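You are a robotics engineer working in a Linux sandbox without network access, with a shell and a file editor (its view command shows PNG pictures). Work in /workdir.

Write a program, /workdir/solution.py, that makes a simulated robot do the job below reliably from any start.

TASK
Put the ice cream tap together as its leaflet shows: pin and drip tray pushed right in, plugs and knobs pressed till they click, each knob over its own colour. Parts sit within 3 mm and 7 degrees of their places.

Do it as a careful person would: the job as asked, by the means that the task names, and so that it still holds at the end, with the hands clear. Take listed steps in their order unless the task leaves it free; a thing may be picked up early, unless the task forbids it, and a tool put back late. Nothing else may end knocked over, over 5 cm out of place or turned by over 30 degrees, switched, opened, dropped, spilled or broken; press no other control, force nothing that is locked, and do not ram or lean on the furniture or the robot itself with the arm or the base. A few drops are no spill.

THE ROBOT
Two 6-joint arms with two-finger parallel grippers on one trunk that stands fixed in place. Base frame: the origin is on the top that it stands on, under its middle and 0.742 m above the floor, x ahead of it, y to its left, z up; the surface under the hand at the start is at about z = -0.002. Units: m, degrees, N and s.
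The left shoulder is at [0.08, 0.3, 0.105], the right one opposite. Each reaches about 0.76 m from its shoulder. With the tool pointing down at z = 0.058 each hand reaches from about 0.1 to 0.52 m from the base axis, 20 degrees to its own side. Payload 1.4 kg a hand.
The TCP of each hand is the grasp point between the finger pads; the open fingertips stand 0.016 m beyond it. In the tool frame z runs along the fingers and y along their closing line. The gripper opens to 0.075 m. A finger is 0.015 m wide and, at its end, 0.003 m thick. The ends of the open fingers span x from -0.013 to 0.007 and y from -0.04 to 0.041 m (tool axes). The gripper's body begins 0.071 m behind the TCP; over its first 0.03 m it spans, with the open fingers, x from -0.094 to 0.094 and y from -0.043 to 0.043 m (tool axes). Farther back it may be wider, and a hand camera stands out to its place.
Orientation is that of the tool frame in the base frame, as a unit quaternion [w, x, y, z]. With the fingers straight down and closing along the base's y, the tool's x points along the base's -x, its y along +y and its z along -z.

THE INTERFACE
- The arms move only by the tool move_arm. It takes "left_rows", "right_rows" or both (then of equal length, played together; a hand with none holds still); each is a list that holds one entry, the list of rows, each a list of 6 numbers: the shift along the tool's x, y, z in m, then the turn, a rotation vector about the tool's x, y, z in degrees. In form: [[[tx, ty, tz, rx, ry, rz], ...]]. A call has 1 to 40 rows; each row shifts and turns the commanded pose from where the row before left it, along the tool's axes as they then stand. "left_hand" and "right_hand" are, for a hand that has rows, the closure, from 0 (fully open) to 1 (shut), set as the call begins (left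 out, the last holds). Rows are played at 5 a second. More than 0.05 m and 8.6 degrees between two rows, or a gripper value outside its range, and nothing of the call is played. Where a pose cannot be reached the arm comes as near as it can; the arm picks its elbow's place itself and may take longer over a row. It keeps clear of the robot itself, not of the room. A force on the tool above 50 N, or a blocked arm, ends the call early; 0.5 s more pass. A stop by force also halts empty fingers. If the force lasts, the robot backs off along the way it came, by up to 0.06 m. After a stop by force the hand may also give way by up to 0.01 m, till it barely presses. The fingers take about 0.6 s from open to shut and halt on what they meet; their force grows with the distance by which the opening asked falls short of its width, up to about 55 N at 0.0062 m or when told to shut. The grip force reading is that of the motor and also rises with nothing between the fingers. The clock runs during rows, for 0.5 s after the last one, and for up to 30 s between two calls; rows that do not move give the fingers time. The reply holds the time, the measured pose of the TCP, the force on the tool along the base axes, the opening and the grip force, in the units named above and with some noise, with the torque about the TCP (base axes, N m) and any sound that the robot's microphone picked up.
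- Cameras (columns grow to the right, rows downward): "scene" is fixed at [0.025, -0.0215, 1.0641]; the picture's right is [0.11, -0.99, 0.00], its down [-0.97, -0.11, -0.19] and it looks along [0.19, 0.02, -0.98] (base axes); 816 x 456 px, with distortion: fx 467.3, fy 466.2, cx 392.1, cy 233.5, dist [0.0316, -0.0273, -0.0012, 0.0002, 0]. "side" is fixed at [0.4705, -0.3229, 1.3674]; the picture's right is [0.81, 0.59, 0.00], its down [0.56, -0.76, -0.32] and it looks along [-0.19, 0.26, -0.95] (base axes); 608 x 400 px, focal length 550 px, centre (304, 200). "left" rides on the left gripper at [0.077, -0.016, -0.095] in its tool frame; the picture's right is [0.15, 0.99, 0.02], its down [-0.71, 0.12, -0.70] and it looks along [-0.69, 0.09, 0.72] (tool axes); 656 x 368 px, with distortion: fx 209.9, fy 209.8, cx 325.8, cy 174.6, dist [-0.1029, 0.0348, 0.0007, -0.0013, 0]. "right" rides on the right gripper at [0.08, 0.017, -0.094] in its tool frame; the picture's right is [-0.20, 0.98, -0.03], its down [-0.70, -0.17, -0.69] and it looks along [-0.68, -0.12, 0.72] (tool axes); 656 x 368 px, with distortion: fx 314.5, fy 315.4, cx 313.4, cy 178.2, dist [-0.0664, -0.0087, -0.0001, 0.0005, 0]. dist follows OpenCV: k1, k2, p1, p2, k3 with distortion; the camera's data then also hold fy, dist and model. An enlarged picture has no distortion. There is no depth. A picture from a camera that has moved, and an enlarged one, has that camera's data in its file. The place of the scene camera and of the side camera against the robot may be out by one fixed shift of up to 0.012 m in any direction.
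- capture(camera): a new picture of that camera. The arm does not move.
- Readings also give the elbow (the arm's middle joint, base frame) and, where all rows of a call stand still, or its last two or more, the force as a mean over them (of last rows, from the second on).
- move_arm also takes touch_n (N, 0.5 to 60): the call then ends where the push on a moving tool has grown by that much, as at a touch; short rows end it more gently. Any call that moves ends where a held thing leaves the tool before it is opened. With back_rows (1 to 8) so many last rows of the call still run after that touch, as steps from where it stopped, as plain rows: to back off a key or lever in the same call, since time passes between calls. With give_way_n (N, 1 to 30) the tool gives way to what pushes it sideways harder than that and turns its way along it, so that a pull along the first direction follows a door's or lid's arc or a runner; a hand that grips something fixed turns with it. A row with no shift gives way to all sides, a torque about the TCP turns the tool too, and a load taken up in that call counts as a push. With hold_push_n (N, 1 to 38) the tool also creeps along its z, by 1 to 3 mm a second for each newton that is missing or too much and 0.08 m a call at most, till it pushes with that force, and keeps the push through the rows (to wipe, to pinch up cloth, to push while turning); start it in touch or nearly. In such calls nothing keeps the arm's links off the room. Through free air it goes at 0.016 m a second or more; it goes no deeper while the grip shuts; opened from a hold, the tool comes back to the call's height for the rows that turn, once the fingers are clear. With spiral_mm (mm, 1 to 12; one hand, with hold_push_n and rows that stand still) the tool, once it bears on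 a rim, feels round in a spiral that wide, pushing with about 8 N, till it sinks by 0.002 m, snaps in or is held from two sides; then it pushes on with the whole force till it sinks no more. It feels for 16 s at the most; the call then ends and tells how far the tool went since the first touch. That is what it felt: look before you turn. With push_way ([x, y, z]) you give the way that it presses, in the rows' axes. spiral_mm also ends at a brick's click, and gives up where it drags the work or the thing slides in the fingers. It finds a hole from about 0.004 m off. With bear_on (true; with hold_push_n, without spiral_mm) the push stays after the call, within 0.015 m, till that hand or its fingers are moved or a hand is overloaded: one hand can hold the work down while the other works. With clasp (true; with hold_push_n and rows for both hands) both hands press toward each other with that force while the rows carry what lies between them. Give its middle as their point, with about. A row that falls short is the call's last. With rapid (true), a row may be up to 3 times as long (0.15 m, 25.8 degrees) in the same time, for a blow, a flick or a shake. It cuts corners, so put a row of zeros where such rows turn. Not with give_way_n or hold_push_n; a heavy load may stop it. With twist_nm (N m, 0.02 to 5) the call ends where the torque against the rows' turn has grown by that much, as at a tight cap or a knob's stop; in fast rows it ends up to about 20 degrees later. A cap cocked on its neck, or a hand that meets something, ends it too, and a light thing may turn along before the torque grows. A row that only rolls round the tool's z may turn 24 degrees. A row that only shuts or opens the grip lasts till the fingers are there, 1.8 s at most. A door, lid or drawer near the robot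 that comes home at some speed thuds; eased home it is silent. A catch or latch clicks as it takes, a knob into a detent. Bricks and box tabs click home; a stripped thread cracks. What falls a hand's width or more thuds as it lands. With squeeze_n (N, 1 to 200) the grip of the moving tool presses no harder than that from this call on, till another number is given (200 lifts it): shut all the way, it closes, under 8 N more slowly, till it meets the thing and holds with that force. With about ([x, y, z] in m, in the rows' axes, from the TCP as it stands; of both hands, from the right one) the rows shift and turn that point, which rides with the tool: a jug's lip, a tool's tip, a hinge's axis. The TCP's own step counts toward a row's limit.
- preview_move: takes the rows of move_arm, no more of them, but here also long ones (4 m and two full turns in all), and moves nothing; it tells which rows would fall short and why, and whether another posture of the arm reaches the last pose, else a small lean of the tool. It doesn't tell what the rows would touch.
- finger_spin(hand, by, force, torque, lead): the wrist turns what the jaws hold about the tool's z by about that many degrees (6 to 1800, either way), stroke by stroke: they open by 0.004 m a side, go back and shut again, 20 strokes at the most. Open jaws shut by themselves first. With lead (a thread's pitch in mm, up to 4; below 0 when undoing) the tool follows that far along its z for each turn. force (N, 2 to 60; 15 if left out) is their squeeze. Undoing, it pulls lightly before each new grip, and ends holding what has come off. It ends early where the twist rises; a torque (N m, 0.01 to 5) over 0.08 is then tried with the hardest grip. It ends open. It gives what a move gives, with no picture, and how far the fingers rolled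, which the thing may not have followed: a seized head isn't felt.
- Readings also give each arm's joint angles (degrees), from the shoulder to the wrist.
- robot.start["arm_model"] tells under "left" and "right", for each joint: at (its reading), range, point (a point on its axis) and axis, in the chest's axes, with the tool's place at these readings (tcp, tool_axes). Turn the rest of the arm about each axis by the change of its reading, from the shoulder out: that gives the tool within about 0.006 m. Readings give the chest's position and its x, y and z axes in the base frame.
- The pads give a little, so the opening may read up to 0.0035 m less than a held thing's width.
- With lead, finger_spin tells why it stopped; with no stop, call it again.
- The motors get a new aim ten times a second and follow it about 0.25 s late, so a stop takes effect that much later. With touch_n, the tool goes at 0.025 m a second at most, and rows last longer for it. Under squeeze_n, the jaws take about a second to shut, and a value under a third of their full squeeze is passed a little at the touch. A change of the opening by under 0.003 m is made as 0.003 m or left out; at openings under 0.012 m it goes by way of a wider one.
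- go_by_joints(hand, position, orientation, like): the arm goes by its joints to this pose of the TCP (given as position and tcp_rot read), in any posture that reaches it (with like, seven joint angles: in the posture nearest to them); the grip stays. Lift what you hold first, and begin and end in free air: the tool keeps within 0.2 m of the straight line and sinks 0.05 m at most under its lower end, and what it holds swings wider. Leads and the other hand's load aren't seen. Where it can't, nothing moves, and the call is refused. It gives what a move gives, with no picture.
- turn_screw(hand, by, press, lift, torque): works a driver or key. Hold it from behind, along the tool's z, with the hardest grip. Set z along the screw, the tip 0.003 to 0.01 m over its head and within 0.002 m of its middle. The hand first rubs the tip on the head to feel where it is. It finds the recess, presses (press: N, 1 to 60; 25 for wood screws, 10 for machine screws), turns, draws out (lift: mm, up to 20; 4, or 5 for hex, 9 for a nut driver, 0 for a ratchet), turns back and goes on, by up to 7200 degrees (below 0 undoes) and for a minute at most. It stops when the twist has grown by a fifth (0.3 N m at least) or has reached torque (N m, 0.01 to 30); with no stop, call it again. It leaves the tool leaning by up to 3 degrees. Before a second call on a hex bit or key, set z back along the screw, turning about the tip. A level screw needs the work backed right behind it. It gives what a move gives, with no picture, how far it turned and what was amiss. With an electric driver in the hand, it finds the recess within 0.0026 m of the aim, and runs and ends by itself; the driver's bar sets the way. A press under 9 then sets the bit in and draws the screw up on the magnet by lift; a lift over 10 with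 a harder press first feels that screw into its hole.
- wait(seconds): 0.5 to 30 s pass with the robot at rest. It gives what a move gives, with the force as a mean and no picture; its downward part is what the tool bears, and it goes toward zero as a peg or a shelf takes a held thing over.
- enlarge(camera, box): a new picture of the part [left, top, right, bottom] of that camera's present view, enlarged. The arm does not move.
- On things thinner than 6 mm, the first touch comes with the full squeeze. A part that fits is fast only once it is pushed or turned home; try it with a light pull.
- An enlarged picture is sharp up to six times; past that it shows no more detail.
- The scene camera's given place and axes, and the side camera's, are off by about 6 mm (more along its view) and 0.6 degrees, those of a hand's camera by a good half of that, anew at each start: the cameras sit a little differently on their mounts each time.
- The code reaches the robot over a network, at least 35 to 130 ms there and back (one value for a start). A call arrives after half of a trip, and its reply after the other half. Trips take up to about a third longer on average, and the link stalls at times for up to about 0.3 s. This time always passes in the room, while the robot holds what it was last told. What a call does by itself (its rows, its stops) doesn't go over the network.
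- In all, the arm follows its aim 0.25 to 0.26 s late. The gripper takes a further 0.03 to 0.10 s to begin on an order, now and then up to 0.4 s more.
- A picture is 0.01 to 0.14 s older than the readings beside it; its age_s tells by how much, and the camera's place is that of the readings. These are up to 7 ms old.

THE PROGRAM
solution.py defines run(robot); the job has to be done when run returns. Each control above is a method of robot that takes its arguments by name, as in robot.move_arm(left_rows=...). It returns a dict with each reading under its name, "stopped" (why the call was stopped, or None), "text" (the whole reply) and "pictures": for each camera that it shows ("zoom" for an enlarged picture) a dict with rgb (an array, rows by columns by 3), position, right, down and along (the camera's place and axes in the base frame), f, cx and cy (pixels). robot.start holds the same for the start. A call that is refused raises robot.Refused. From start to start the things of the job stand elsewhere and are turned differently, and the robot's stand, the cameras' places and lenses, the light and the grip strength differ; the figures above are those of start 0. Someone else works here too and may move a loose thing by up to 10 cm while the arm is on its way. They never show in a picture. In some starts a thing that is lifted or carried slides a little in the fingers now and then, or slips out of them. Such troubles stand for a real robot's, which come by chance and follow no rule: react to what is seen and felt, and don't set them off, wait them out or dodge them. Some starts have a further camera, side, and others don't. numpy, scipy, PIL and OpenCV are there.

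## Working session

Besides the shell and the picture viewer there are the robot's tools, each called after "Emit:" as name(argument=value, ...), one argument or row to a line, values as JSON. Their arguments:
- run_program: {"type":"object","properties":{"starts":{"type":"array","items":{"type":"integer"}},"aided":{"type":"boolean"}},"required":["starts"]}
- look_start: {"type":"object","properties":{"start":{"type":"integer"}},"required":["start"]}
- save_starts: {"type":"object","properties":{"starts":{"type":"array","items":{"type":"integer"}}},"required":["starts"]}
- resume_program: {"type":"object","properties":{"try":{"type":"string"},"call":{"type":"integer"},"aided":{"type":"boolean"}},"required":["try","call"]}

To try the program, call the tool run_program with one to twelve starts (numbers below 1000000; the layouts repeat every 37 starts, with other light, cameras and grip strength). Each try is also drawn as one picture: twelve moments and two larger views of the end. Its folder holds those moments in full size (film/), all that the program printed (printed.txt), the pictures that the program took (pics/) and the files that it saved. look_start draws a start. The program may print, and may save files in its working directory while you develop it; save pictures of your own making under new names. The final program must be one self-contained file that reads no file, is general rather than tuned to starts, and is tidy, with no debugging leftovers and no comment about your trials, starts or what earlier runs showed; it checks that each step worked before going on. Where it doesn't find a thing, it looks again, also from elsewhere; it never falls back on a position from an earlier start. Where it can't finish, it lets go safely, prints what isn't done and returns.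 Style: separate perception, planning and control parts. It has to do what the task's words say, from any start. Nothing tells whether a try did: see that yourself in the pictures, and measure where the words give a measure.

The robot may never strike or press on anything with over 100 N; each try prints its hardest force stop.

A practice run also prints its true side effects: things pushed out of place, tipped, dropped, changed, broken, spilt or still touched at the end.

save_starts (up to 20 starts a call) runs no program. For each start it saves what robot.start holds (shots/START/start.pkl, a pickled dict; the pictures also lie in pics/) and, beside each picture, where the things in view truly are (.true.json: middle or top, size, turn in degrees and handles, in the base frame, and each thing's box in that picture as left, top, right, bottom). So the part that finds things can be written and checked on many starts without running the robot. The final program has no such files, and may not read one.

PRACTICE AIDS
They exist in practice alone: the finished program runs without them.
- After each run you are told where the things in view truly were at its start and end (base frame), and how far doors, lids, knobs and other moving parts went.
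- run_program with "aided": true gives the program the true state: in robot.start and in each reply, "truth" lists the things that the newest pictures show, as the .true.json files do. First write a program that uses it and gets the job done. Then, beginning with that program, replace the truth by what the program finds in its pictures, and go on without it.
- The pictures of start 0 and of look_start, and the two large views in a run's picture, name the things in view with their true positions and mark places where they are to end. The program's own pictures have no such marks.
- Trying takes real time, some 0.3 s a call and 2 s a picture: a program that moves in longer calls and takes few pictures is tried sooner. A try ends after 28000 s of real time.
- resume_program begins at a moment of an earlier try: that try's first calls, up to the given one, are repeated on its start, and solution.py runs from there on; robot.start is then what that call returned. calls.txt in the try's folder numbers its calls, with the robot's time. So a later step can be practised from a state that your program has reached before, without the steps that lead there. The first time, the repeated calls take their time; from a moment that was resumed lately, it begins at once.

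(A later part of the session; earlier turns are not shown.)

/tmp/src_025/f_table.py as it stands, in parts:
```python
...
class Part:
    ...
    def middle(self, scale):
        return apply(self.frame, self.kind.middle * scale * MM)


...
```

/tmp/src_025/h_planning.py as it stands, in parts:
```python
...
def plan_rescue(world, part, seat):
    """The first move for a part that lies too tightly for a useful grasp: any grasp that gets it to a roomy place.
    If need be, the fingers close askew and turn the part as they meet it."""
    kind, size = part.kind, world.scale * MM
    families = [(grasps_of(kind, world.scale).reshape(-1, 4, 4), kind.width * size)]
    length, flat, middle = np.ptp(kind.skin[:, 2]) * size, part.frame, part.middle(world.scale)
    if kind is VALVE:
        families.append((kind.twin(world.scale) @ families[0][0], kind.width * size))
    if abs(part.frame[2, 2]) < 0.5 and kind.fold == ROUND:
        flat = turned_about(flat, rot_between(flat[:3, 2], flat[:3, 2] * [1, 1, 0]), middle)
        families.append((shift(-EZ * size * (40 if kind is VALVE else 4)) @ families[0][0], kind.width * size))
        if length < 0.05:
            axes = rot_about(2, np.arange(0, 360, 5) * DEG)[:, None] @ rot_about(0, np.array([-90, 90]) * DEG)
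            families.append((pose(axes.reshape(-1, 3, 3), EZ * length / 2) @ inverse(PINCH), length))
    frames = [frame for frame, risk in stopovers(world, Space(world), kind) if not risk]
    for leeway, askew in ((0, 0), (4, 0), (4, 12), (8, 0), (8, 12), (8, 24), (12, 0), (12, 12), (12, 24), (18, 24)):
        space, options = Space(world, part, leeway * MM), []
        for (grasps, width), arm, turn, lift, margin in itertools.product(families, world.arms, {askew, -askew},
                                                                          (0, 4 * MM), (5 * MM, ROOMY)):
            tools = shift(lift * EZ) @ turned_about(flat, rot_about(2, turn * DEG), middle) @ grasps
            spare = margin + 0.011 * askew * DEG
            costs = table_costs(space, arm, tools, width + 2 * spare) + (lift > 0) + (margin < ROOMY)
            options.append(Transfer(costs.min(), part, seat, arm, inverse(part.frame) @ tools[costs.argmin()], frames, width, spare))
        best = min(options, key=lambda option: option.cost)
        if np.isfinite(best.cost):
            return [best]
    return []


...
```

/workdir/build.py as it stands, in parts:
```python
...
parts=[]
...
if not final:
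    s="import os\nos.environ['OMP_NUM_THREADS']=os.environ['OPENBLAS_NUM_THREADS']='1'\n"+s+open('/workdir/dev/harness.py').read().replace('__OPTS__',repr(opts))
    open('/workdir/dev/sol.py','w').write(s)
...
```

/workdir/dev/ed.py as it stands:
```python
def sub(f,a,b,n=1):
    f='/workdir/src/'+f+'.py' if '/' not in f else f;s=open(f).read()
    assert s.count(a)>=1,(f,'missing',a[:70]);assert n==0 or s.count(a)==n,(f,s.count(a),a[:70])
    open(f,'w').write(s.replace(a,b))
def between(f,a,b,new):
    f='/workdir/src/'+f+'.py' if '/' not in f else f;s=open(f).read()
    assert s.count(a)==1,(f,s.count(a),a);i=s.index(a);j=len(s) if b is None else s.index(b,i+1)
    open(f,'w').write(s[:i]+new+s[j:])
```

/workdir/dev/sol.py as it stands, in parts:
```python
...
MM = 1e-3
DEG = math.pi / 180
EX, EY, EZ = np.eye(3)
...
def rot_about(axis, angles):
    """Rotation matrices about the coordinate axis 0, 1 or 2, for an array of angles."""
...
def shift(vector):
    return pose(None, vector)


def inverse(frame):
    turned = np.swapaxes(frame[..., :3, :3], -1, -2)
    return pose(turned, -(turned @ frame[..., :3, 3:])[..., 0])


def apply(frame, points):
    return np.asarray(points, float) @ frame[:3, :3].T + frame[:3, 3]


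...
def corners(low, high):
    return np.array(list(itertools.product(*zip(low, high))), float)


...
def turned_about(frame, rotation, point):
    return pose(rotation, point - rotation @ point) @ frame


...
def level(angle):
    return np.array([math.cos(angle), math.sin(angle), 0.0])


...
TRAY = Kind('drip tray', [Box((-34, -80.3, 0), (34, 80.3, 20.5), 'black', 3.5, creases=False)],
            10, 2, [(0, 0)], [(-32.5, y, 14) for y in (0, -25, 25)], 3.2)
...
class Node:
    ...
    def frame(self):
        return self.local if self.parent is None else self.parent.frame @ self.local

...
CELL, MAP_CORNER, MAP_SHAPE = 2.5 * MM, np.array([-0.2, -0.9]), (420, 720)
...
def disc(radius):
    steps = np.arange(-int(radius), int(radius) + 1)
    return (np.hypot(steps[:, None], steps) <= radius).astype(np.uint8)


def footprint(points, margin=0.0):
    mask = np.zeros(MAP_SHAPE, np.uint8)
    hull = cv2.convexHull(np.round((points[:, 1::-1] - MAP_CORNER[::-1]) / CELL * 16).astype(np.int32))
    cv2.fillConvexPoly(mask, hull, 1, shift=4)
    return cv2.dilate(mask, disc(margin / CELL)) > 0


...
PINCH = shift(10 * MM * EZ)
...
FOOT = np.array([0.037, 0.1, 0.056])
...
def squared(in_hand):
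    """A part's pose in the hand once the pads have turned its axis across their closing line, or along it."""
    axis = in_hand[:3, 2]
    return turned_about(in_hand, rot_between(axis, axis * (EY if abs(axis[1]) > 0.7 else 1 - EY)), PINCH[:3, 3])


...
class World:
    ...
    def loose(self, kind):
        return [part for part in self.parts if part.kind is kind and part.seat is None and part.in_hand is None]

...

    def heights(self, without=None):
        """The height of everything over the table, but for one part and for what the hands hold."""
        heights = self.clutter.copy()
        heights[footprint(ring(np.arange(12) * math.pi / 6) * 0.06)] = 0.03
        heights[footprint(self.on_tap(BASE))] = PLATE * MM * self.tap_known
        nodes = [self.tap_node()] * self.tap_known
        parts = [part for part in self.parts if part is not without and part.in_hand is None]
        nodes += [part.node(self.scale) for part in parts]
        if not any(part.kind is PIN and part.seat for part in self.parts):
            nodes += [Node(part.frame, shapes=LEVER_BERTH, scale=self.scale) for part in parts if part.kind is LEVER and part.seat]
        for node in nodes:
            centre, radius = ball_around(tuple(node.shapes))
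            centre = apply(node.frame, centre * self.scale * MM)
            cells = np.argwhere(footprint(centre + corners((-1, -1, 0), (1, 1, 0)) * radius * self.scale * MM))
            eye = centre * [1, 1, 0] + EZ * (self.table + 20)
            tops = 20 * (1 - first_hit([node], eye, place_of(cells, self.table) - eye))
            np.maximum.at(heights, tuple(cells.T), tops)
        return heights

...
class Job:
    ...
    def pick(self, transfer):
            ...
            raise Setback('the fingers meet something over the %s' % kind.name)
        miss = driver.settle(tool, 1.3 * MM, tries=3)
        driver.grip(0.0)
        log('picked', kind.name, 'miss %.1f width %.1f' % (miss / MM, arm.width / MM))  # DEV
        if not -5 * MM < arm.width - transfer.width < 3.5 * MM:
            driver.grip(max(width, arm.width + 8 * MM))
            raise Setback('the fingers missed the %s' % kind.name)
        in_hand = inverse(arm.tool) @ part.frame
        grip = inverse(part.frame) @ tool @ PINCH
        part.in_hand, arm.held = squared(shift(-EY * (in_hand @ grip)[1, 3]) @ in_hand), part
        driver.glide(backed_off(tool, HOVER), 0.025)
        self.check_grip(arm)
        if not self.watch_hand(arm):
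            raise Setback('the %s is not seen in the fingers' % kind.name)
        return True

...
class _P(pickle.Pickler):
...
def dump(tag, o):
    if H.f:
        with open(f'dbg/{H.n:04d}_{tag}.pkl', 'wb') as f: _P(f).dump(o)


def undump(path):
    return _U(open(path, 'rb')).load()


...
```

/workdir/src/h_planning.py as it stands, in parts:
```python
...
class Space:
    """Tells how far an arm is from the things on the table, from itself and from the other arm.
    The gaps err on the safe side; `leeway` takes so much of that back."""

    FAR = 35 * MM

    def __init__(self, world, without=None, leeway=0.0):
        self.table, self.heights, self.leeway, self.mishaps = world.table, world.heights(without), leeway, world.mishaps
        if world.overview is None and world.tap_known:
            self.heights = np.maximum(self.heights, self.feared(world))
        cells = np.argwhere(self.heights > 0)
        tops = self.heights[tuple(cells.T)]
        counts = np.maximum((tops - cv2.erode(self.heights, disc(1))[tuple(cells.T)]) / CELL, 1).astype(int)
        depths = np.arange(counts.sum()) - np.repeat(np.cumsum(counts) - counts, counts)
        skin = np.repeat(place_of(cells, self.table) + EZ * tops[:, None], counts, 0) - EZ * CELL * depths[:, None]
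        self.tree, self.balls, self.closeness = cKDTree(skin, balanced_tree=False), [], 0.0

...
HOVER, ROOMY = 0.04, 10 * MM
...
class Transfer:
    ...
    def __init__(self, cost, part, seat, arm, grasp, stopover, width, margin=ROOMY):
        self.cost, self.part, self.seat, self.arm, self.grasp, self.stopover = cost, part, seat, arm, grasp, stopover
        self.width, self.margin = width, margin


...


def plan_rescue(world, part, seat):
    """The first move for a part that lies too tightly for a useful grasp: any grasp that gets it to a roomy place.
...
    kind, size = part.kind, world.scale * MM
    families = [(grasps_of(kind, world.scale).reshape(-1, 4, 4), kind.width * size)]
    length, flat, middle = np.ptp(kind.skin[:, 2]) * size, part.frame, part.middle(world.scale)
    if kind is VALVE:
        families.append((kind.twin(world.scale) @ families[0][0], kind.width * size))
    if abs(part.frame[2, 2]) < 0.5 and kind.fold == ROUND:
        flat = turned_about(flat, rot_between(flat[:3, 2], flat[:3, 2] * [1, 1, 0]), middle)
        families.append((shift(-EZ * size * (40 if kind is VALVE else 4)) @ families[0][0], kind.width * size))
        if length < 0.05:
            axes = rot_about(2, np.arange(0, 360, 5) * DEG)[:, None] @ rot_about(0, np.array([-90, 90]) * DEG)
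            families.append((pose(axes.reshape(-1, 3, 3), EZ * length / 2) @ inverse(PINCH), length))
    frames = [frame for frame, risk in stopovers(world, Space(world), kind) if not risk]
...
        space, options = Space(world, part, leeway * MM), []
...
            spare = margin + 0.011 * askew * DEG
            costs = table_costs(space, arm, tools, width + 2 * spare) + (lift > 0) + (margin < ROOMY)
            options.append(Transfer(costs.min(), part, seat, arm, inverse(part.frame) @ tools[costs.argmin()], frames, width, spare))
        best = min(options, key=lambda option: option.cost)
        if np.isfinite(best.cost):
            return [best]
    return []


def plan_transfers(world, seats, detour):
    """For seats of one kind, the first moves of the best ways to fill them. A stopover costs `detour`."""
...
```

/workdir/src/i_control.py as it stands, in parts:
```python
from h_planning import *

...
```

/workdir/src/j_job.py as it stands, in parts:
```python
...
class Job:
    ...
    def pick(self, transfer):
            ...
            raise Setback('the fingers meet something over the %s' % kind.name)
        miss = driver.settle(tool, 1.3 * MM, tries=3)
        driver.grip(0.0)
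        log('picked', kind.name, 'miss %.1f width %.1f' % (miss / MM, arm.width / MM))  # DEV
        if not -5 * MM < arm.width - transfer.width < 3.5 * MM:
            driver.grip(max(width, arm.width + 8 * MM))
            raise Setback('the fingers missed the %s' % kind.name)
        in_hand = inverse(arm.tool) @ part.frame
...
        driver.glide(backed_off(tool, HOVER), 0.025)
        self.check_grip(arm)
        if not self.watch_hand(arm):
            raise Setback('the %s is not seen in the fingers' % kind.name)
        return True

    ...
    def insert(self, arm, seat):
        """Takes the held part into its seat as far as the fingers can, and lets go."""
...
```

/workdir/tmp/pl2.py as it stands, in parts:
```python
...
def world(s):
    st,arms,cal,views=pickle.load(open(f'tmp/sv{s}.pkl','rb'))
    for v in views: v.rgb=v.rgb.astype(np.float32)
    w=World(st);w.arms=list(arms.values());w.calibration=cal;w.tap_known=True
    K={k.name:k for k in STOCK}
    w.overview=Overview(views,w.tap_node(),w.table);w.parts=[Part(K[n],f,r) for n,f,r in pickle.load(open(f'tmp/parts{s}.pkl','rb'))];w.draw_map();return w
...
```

```bash
cd /workdir && grep -c "aside" src/h_planning.py; python3 - <<'E'
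import sys; sys.path.insert(0,'dev')
from ed import *
sub('h_planning','''    for leeway, askew in ((0, 0), (4, 0), (4, 12), (8, 0), (8, 12), (8, 24), (12, 0), (12, 12), (12, 24), (18, 24)):
        space, options = Space(world, part, leeway * MM), []
        for (grasps, width), arm, turn, lift, margin in itertools.product(families, world.arms, {askew, -askew},
                                                                          (0, 4 * MM), (5 * MM, ROOMY)):
            tools = shift(lift * EZ) @ turned_about(flat, rot_about(2, turn * DEG), middle) @ grasps
''','''    for leeway, askew, aside in TIGHT_FITS:
        space, options = Space(world, part, leeway * MM), []
        for (grasps, width), arm, turn, side, lift, margin in itertools.product(
                families, world.arms, {askew, -askew}, {aside, -aside}, (0, 4 * MM), (5 * MM, ROOMY)[:1 if aside else 2]):
            tools = shift(lift * EZ) @ turned_about(flat, rot_about(2, turn * DEG), middle) @ grasps @ shift(side * MM * EY)
''')
sub('h_planning','''def plan_rescue(world, part, seat):''','''# Ever bolder ways to get at a part: the leeway (mm), how far askew (degrees) and off its middle (mm) the fingers come.
TIGHT_FITS = ((0, 0, 0), (4, 0, 0), (4, 0, 3), (4, 12, 0), (8, 0, 0), (8, 0, 3), (8, 12, 0), (8, 24, 0), (8, 0, 6),
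              (12, 0, 0), (12, 12, 0), (12, 24, 0), (12, 0, 8), (12, 12, 8), (18, 24, 0), (18, 0, 8), (18, 24, 8))


def plan_rescue(world, part, seat):''')
sub('h_planning','''If need be, the fingers close askew and turn the part as they meet it."""''','''If need be, the fingers turn or shift the part as they meet it."""''')
sub('j_job','''        grip = inverse(part.frame) @ tool @ PINCH
        part.in_hand, arm.held = squared(shift(-EY * (in_hand @ grip)[1, 3]) @ in_hand), part
''','''        between_pads = (tool @ PINCH)[:3, 3] if kind is TRAY else part.middle(world.scale)
        part.in_hand, arm.held = squared(shift(-EY * apply(inverse(arm.tool), between_pads)[1]) @ in_hand), part
''')
E
sed -n '/def plan_rescue/,/return \[\]/p' src/h_planning.py | tail -16; sed -n 59,90p src/f_table.py; sed -n 157,177p src/f_table.py
```

```text
0
        if length < 0.05:
            axes = rot_about(2, np.arange(0, 360, 5) * DEG)[:, None] @ rot_about(0, np.array([-90, 90]) * DEG)
            families.append((pose(axes.reshape(-1, 3, 3), EZ * length / 2) @ inverse(PINCH), length))
    frames = [frame for frame, risk in stopovers(world, Space(world), kind) if not risk]
    for leeway, askew, aside in TIGHT_FITS:
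        space, options = Space(world, part, leeway * MM), []
        for (grasps, width), arm, turn, side, lift, margin in itertools.product(
                families, world.arms, {askew, -askew}, {aside, -aside}, (0, 4 * MM), (5 * MM, ROOMY)[:1 if aside else 2]):
            tools = shift(lift * EZ) @ turned_about(flat, rot_about(2, turn * DEG), middle) @ grasps @ shift(side * MM * EY)
            spare = margin + 0.011 * askew * DEG
            costs = table_costs(space, arm, tools, width + 2 * spare) + (lift > 0) + (margin < ROOMY)
            options.append(Transfer(costs.min(), part, seat, arm, inverse(part.frame) @ tools[costs.argmin()], frames, width, spare))
        best = min(options, key=lambda option: option.cost)
        if np.isfinite(best.cost):
            return [best]
    return []
def find_boards(points, table, tap):
    """The boards (leaflets) that lean back and face about as the tap does: the lower and upper corners of each."""
    boards = []
    headings, slopes = np.meshgrid(heading(tap[:3, 0]) + np.arange(-15, 16, 1.0) * DEG, np.arange(56, 76, 2.5) * DEG)
    normals = (ring(headings) - EZ / np.tan(slopes)[..., None]).reshape(-1, 3)
    points = points - table * EZ
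    for _ in range(7):
        high = points[points[:, 2] > 0.02]
        votes = np.array([np.bincount(np.clip(high @ n / 0.004, 0, 249).astype(int), minlength=250) for n in normals])
        votes[:, [0, -1]] = 0
        best, offset = np.unravel_index(ndimage.uniform_filter1d(votes * 1.0, 3).argmax(), votes.shape)
        back, slope, offset = level(headings.flat[best]), math.tan(slopes.flat[best]), (offset + 0.5) * 0.004
        along, behind = np.cross(EZ, back), points @ normals[best] - offset
        strips = np.round(points @ along / 0.005).astype(int) + 300
        counts = np.bincount(strips[(np.abs(behind) < 0.008) & (points[:, 2] > 0.035)], minlength=600)
        runs, _ = ndimage.label(ndimage.binary_closing(ndimage.binary_opening(counts >= 5, [1] * 2), [1] * 10))
        run = np.flatnonzero(runs == np.bincount(runs, counts * (runs > 0)).argmax())
        run = np.sort(run[np.argsort(np.abs((run - 300) * 0.005 - tap[:3, 3] @ along))[:int(LEAFLET_WIDTH / 0.005)]])
        within = (strips >= run[0] - 3) & (strips <= run[-1] + 3)
        on_it = points[within & (np.abs(behind) < 0.008), 2]
        if runs.any() and (on_it > 0.06).sum() > 60 and ((on_it > 0.02) & (on_it < 0.06)).sum() > 60 and len(run) > 24:
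            ends = (run[[0, -1]] + [-301, -299]) * 0.005
            far = int(ends.sum() > 0)
            ends[far] += (2 * far - 1) * max(LEAFLET_WIDTH - np.ptp(ends), 0)
            boards.append(np.array([[back * (offset + z / slope) + along * end + EZ * (table + z) for end in ends]
                                    for z in (0, LEAFLET_HEIGHT)]))
            points = points[np.abs(points @ along - ends.mean()) > LEAFLET_WIDTH / 2 + 0.01]
        else:
            points = points[~within | (np.abs(behind) > 0.008)]
    return boards


    def heights(self, explained):
        """How high the things may be that are not explained: each no higher than the lowest line of
        sight over it to bare table. Shadows and tape hide no more table than they cover, and are left
        out. Also gives the places that are not bare."""
        onto_bare = [self.bare[cell_of(view.on_level(np.moveaxis(np.indices(clear.shape), 0, -1)[..., ::-1] * 2 + 0.5,
                                                     self.table))] * clear for view, clear in zip(self.views, self.clear)]
        heights = self.hull([cv2.dilate(plain * bare, disc(1)) for plain, bare in zip(self.plain, onto_bare)])
        clutter = ndimage.binary_opening(~self.bare & ~explained & (self.seen >= 2), disc(2.3))
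        breadth = cv2.dilate(ndimage.distance_transform_edt(clutter).astype(np.float32) * CELL, disc(10))
        relief = cv2.dilate(cv2.blur((heights - self.hull(onto_bare)) * clutter, (5, 5)), disc(10))
        self.relief = relief  # DEV
        heights = np.minimum(heights, 3.5 * breadth - 0.015) * ((relief > 0.007) | (breadth > 0.028))
        heights = np.maximum(heights, self.surface * (self.agreement > 0.4))
        heights = cv2.medianBlur((heights * clutter * (heights > 0.021)).astype(np.float32), 5)
        for board in self.boards:
            cells = np.argwhere(footprint(board.reshape(4, 3), 5 * MM))
            rise = (board[1, 0] - board[0, 0]) * [1, 1, 0]
            heights[tuple(cells.T)] = 0.02 + LEAFLET_HEIGHT * (place_of(cells, 0) - board[0, 0]) @ rise / (rise @ rise)
        return heights, ~(self.bare | explained)

    @staticmethod
```

```bash
cd /workdir && sed -n 21,32p src/f_table.py; grep -n "^CELL\|CELL =" src/f_table.py; python3 - <<'E'
import sys; sys.path.insert(0,'dev')
from ed import *
between('h_planning','# Ever bolder ways','def plan_rescue','''# Ever bolder ways to get at a part: the trim and the leeway of the space (mm), and how far askew (degrees)
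# and off the part's middle (mm) the fingers come.
TIGHT_FITS = ((0, 0, 0, 0), (4, 2, 0, 0), (4, 2, 12, 0), (8, 3, 0, 0), (8, 3, 0, 3), (8, 4, 12, 0), (8, 4, 24, 0), (8, 5, 0, 7),
              (10, 8, 0, 3), (10, 8, 12, 3), (10, 8, 0, 8), (10, 8, 24, 7), (14, 12, 0, 8), (14, 12, 24, 8), (14, 18, 12, 0))


''')
sub('h_planning','''    for leeway, askew, aside in TIGHT_FITS:
        space, options = Space(world, part, leeway * MM), []''','''    for trim, leeway, askew, aside in TIGHT_FITS:
        space, options = Space(world, part, leeway * MM, trim * MM), []''')
sub('h_planning','''`leeway` takes so much of that back."""''','''`leeway` takes so much of that off the arm, and `trim` off the clutter."""''')
sub('h_planning','''    def __init__(self, world, without=None, leeway=0.0):
        self.table, self.heights, self.leeway, self.mishaps = world.table, world.heights(without), leeway, world.mishaps''','''    def __init__(self, world, without=None, leeway=0.0, trim=0.0):
        self.table, self.heights, self.leeway, self.mishaps = world.table, world.heights(without, trim), leeway, world.mishaps''')
sub('g_world','''    def heights(self, without=None):
        """The height of everything over the table, but for one part and for what the hands hold."""
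        heights = self.clutter.copy()''','''    def heights(self, without=None, trim=0.0):
        """The height of everything over the table, but for one part and for what the hands hold.
        The clutter's outlines are taken back by `trim`."""
        heights = cv2.erode(self.clutter, disc(trim / CELL))''')
E
grep -n "TIGHT_FITS" -A5 src/h_planning.py | head -12; python3 build.py lib
cat > dev/t_tight.py <<'E'
import sys,glob
sys.path.insert(0,'/workdir/dev')
from sol import *
import sol
cv2.setNumThreads(1)
sol.log=lambda *a:None
class L(tuple):
    def __iter__(s):
        for x in tuple.__iter__(s): used[:]=[x]; yield x
used=[]; sol.TIGHT_FITS=L(TIGHT_FITS)
def go(w,seats,part,tag):
    used.clear(); c=time.process_time()
    T=plan_transfers(w,seats,2.5)
    at=apply(inverse(w.calibration.tap),part.middle(w.scale))[:2]/MM
    print(tag,part.kind.name,at.round(),'up%.0f'%part.frame[2,2],used,('%.1f'%T[0].cost if T else 'FAIL'),'%.0fs'%(time.process_time()-c),flush=True)
    return T
if sys.argv[1].endswith('pkl'):
  for p in sys.argv[1:]:
    job=undump(p); w=job.world
    step=next(s for s in job.steps if not all(x.done for x in s))
    for s in step:
        if not s.part and w.loose(s.kind): go(w,[s],w.loose(s.kind)[0],p[-20:])
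  sys.exit()
rng=np.random.default_rng(int(sys.argv[1])); t0=time.time(); n=0
paths=sorted(glob.glob('/workdir/runs/02[45]_*/dbg/*_ck.pkl'))
while time.time()-t0<float(sys.argv[2]):
    p=rng.choice(paths); job=undump(p); w=job.world
    step=next((s for s in job.steps if not all(x.done for x in s)),None)
    if step is None or any(x.part and not x.done for x in step): continue
    seats=[x for x in step if not x.part]; parts=w.loose(seats[0].kind)
    if len(parts)!=1 or parts[0].kind.radius>60: continue
    part=parts[0]; seats=seats[:1]
    h=w.heights(part,7*MM)>0
    for arm in w.arms: h|=footprint(arm.kinematics.base + corners(-FOOT, FOOT))
    m=part.middle(w.scale)
    for _ in range(100):
        f=shift(level(rng.uniform(0,7))*rng.uniform(.04,.1))@turned_about(part.frame,rot_about(2,rng.uniform(-1,1)*3.14),m)
        sk=apply(f,part.kind.skin*w.scale*MM)
        if not (footprint(sk)&h).any() and (footprint(sk,.006)&h).any() and sk[:,0].min()>0.03: break
    else: continue
    part.frame=f; n+=1
    if not go(w,seats,part,'%d %s'%(n,p[14:-7].replace('/dbg',''))):
        with open('/workdir/tmp/tight_%s_%d.pkl'%(sys.argv[1],n),'wb') as fh: sol._P(fh).dump(job)
E
python3 dev/t_tight.py runs/025_start78/dbg/0779_ck.pkl; (python3 dev/t_tight.py 1 300 > tmp/t1.txt 2>&1 &  python3 dev/t_tight.py 2 300 > tmp/t2.txt 2>&1; wait); cat tmp/t[12].txt | wc -l; grep -hv "\[\]" tmp/t[12].txt | grep -v "(0, 0, 0, 0)"
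```

```text
def disc(radius):
    steps = np.arange(-int(radius), int(radius) + 1)
    return (np.hypot(steps[:, None], steps) <= radius).astype(np.uint8)


def footprint(points, margin=0.0):
    mask = np.zeros(MAP_SHAPE, np.uint8)
    hull = cv2.convexHull(np.round((points[:, 1::-1] - MAP_CORNER[::-1]) / CELL * 16).astype(np.int32))
    cv2.fillConvexPoly(mask, hull, 1, shift=4)
    return cv2.dilate(mask, disc(margin / CELL)) > 0


7:CELL, MAP_CORNER, MAP_SHAPE = 2.5 * MM, np.array([-0.2, -0.9]), (420, 720)
354:TIGHT_FITS = ((0, 0, 0, 0), (4, 2, 0, 0), (4, 2, 12, 0), (8, 3, 0, 0), (8, 3, 0, 3), (8, 4, 12, 0), (8, 4, 24, 0), (8, 5, 0, 7),
355-              (10, 8, 0, 3), (10, 8, 12, 3), (10, 8, 0, 8), (10, 8, 24, 7), (14, 12, 0, 8), (14, 12, 24, 8), (14, 18, 12, 0))
356-
357-
358-def plan_rescue(world, part, seat):
359-    """The first move for a part that lies too tightly for a useful grasp: any grasp that gets it to a roomy place.
--
373:    for trim, leeway, askew, aside in TIGHT_FITS:
374-        space, options = Space(world, part, leeway * MM, trim * MM), []
375-        for (grasps, width), arm, turn, side, lift, margin in itertools.product(
376-                families, world.arms, {askew, -askew}, {aside, -aside}, (0, 4 * MM), (5 * MM, ROOMY)[:1 if aside else 2]):
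377-            tools = shift(lift * EZ) @ turned_about(flat, rot_about(2, turn * DEG), middle) @ grasps @ shift(side * MM * EY)
3006 lines
rt78/dbg/0779_ck.pkl vanilla knob [ 90. 229.] up1 [] 1.0 0s
rt78/dbg/0779_ck.pkl berry knob [130.  38.] up0 [(8, 5, 0, 7)] 4.8 3s
541
28 024_start50/0626 lever [-318. -124.] up1 [(8, 5, 0, 7)] 6.5 5s
35 024_start49/0881 vanilla knob [ 85. 105.] up0 [(4, 2, 12, 0)] 3.7 2s
84 024_start50/0893 vanilla knob [182. 233.] up-0 [(4, 2, 0, 0)] 7.5 2s
86 024_start39/0826 vanilla knob [-254.  258.] up0 [(4, 2, 0, 0)] 5.5 2s
87 025_start74/0701 vanilla knob [183. 237.] up1 [(4, 2, 0, 0)] 6.0 2s
99 025_start55/0720 vanilla knob [82. 76.] up0 [(8, 4, 12, 0)] 7.8 3s
107 024_start44/0784 vanilla knob [128. 238.] up0 [(4, 2, 0, 0)] 3.9 2s
109 025_start75/0643 vanilla knob [ 29. 295.] up-0 [(4, 2, 0, 0)] 4.1 2s
135 025_start78/0872 vanilla knob [181. 233.] up1 [(4, 2, 0, 0)] 3.2 1s
151 024_start52/0304 plug [-141.  374.] up0 [(4, 2, 0, 0)] 4.5 2s
158 025_start55/0836 vanilla knob [117.  93.] up0 [(4, 2, 12, 0)] 3.8 2s
162 024_start48/0670 vanilla knob [ 56. 124.] up-0 [(4, 2, 12, 0)] 5.2 2s
168 024_start39/0826 vanilla knob [-253.  266.] up0 [(8, 4, 24, 0)] 2.8 2s
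169 024_start40/0609 lever [-169.  -33.] up0 [(4, 2, 0, 0)] 5.9 3s
182 025_start55/0836 vanilla knob [124.  76.] up0 [(8, 3, 0, 0)] 7.1 2s
194 024_start48/0296 plug [167. 233.] up0 [(4, 2, 0, 0)] 2.9 1s
195 024_start39/0696 vanilla knob [-250.  252.] up0 [(4, 2, 12, 0)] 5.0 2s
196 025_start55/0901 vanilla knob [ 87. 103.] up0 [(4, 2, 12, 0)] 5.5 2s
202 024_start49/0881 vanilla knob [ 69. 126.] up0 [(4, 2, 0, 0)] 8.0 2s
211 024_start40/0779 lever [-125.  207.] up0 [(4, 2, 12, 0)] 5.6 4s
258 024_start41/0284 plug [-72. 338.] up0 [(4, 2, 12, 0)] 4.9 2s
262 024_start52/0750 vanilla knob [84. 83.] up-0 [(8, 4, 24, 0)] 6.2 2s
271 024_start40/0609 lever [-181.  -13.] up0 [(4, 2, 12, 0)] 6.4 3s
272 024_start16/0476 lever [75. 62.] up1 [(8, 5, 0, 7)] 4.8 3s
8 025_start79/0322 plug [  2. 341.] up0 [(4, 2, 0, 0)] 4.9 2s
10 025_start55/0720 vanilla knob [114.  73.] up0 [(8, 3, 0, 0)] 6.8 2s
19 024_start50/0839 vanilla knob [171. 229.] up-0 [(4, 2, 0, 0)] 5.8 2s
28 024_start50/0839 vanilla knob [105. 153.] up-0 [(4, 2, 0, 0)] 6.6 2s
66 025_start75/0171 valve [-255.  283.] up1 [(14, 12, 24, 8)] 7.6 3s
71 025_start55/0836 vanilla knob [121. 107.] up0 [(4, 2, 0, 0)] 6.8 2s
72 024_start39/0826 vanilla knob [-253.  242.] up0 [(4, 2, 12, 0)] 3.6 2s
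85 025_start76/0283 plug [-250.  352.] up0 [(10, 8, 24, 7)] 5.1 3s
100 024_start50/0839 vanilla knob [167. 230.] up-0 [(4, 2, 0, 0)] 6.4 2s
124 025_start55/0288 plug [112. 177.] up0 [(4, 2, 0, 0)] 5.6 2s
134 024_start44/0881 vanilla knob [153. 240.] up0 [(4, 2, 0, 0)] 6.5 1s
144 024_start16/0289 plug [-75. 392.] up0 [(4, 2, 0, 0)] 3.5 1s
164 024_start39/0696 vanilla knob [-259.  241.] up0 [(4, 2, 12, 0)] 2.5 2s
170 024_start40/0609 lever [-169.  -76.] up0 [(4, 2, 12, 0)] 2.9 3s
187 025_start55/0901 vanilla knob [120. 177.] up0 [(4, 2, 0, 0)] 5.3 2s
198 025_start75/0775 vanilla knob [ 29. 297.] up-0 [(4, 2, 0, 0)] 5.4 2s
205 025_start79/0322 plug [ 85. 322.] up0 [(4, 2, 0, 0)] 3.3 2s
212 025_start74/0636 vanilla knob [187. 236.] up1 [(4, 2, 0, 0)] 4.9 2s
229 024_start39/0322 plug [-249.  359.] up0 [(10, 8, 0, 8)] 7.5 3s
235 025_start81/0489 plug [-315.  229.] up0 [(4, 2, 12, 0)] 1.5 2s
243 025_start49/0826 vanilla knob [ 81. 106.] up-0 [(8, 4, 12, 0)] 7.0 2s
250 025_start77/0844 vanilla knob [76. 79.] up1 [(8, 5, 0, 7)] 6.3 2s
256 025_start74/0156 valve [-234.  271.] up1 [(10, 8, 24, 7)] 7.6 2s
260 025_start54/0278 plug [150. 222.] up0 [(4, 2, 12, 0)] 2.0 2s
```

```bash
cd /workdir && ls runs | tail -15 && cat dev/lg.sh && cat dev/sum.sh && wc -l src/*.py
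```

```text
024_start50
024_start52
024_start56
025_start49
025_start53
025_start54
025_start55
025_start74
025_start75
025_start76
025_start77
025_start78
025_start79
025_start80
025_start81
#!/bin/bash
# lg.sh run start [from] [to]
awk -v a=${3:-0} -v b=${4:-99999} '{n=substr($1,2)+0; if(substr($1,1,1)!="[" || (n>=a && n<=b)) print}' /workdir/runs/$(printf %03d $1)_start$2/dbg/log.txt | grep -v "${SKIP:-  feed\|  tap \|travel\|CHECKP\|\] cal}" | sed 's/  */ /g; s/\[ /[/g; s/array//g; s/np.float64//g' | cut -c1-${W:-170}
#!/bin/bash
# sum.sh run : one line per start
for d in /workdir/runs/$(printf %03d $1)_start*; do echo "== ${d##*_}: $(grep -c 'picked' $d/dbg/log.txt) picks, $(grep -c "heard" $d/dbg/log.txt) sounds"; grep "SETBACK\|FINISH\|END\|Error\|thud" $d/dbg/log.txt | cut -c1-170; done
   214 src/a_geometry.py
   191 src/b_shapes.py
   130 src/c_models.py
   303 src/d_fit.py
   244 src/e_calibration.py
   267 src/f_table.py
   353 src/g_world.py
   453 src/h_planning.py
   181 src/i_control.py
   537 src/j_job.py
  2873 total
```

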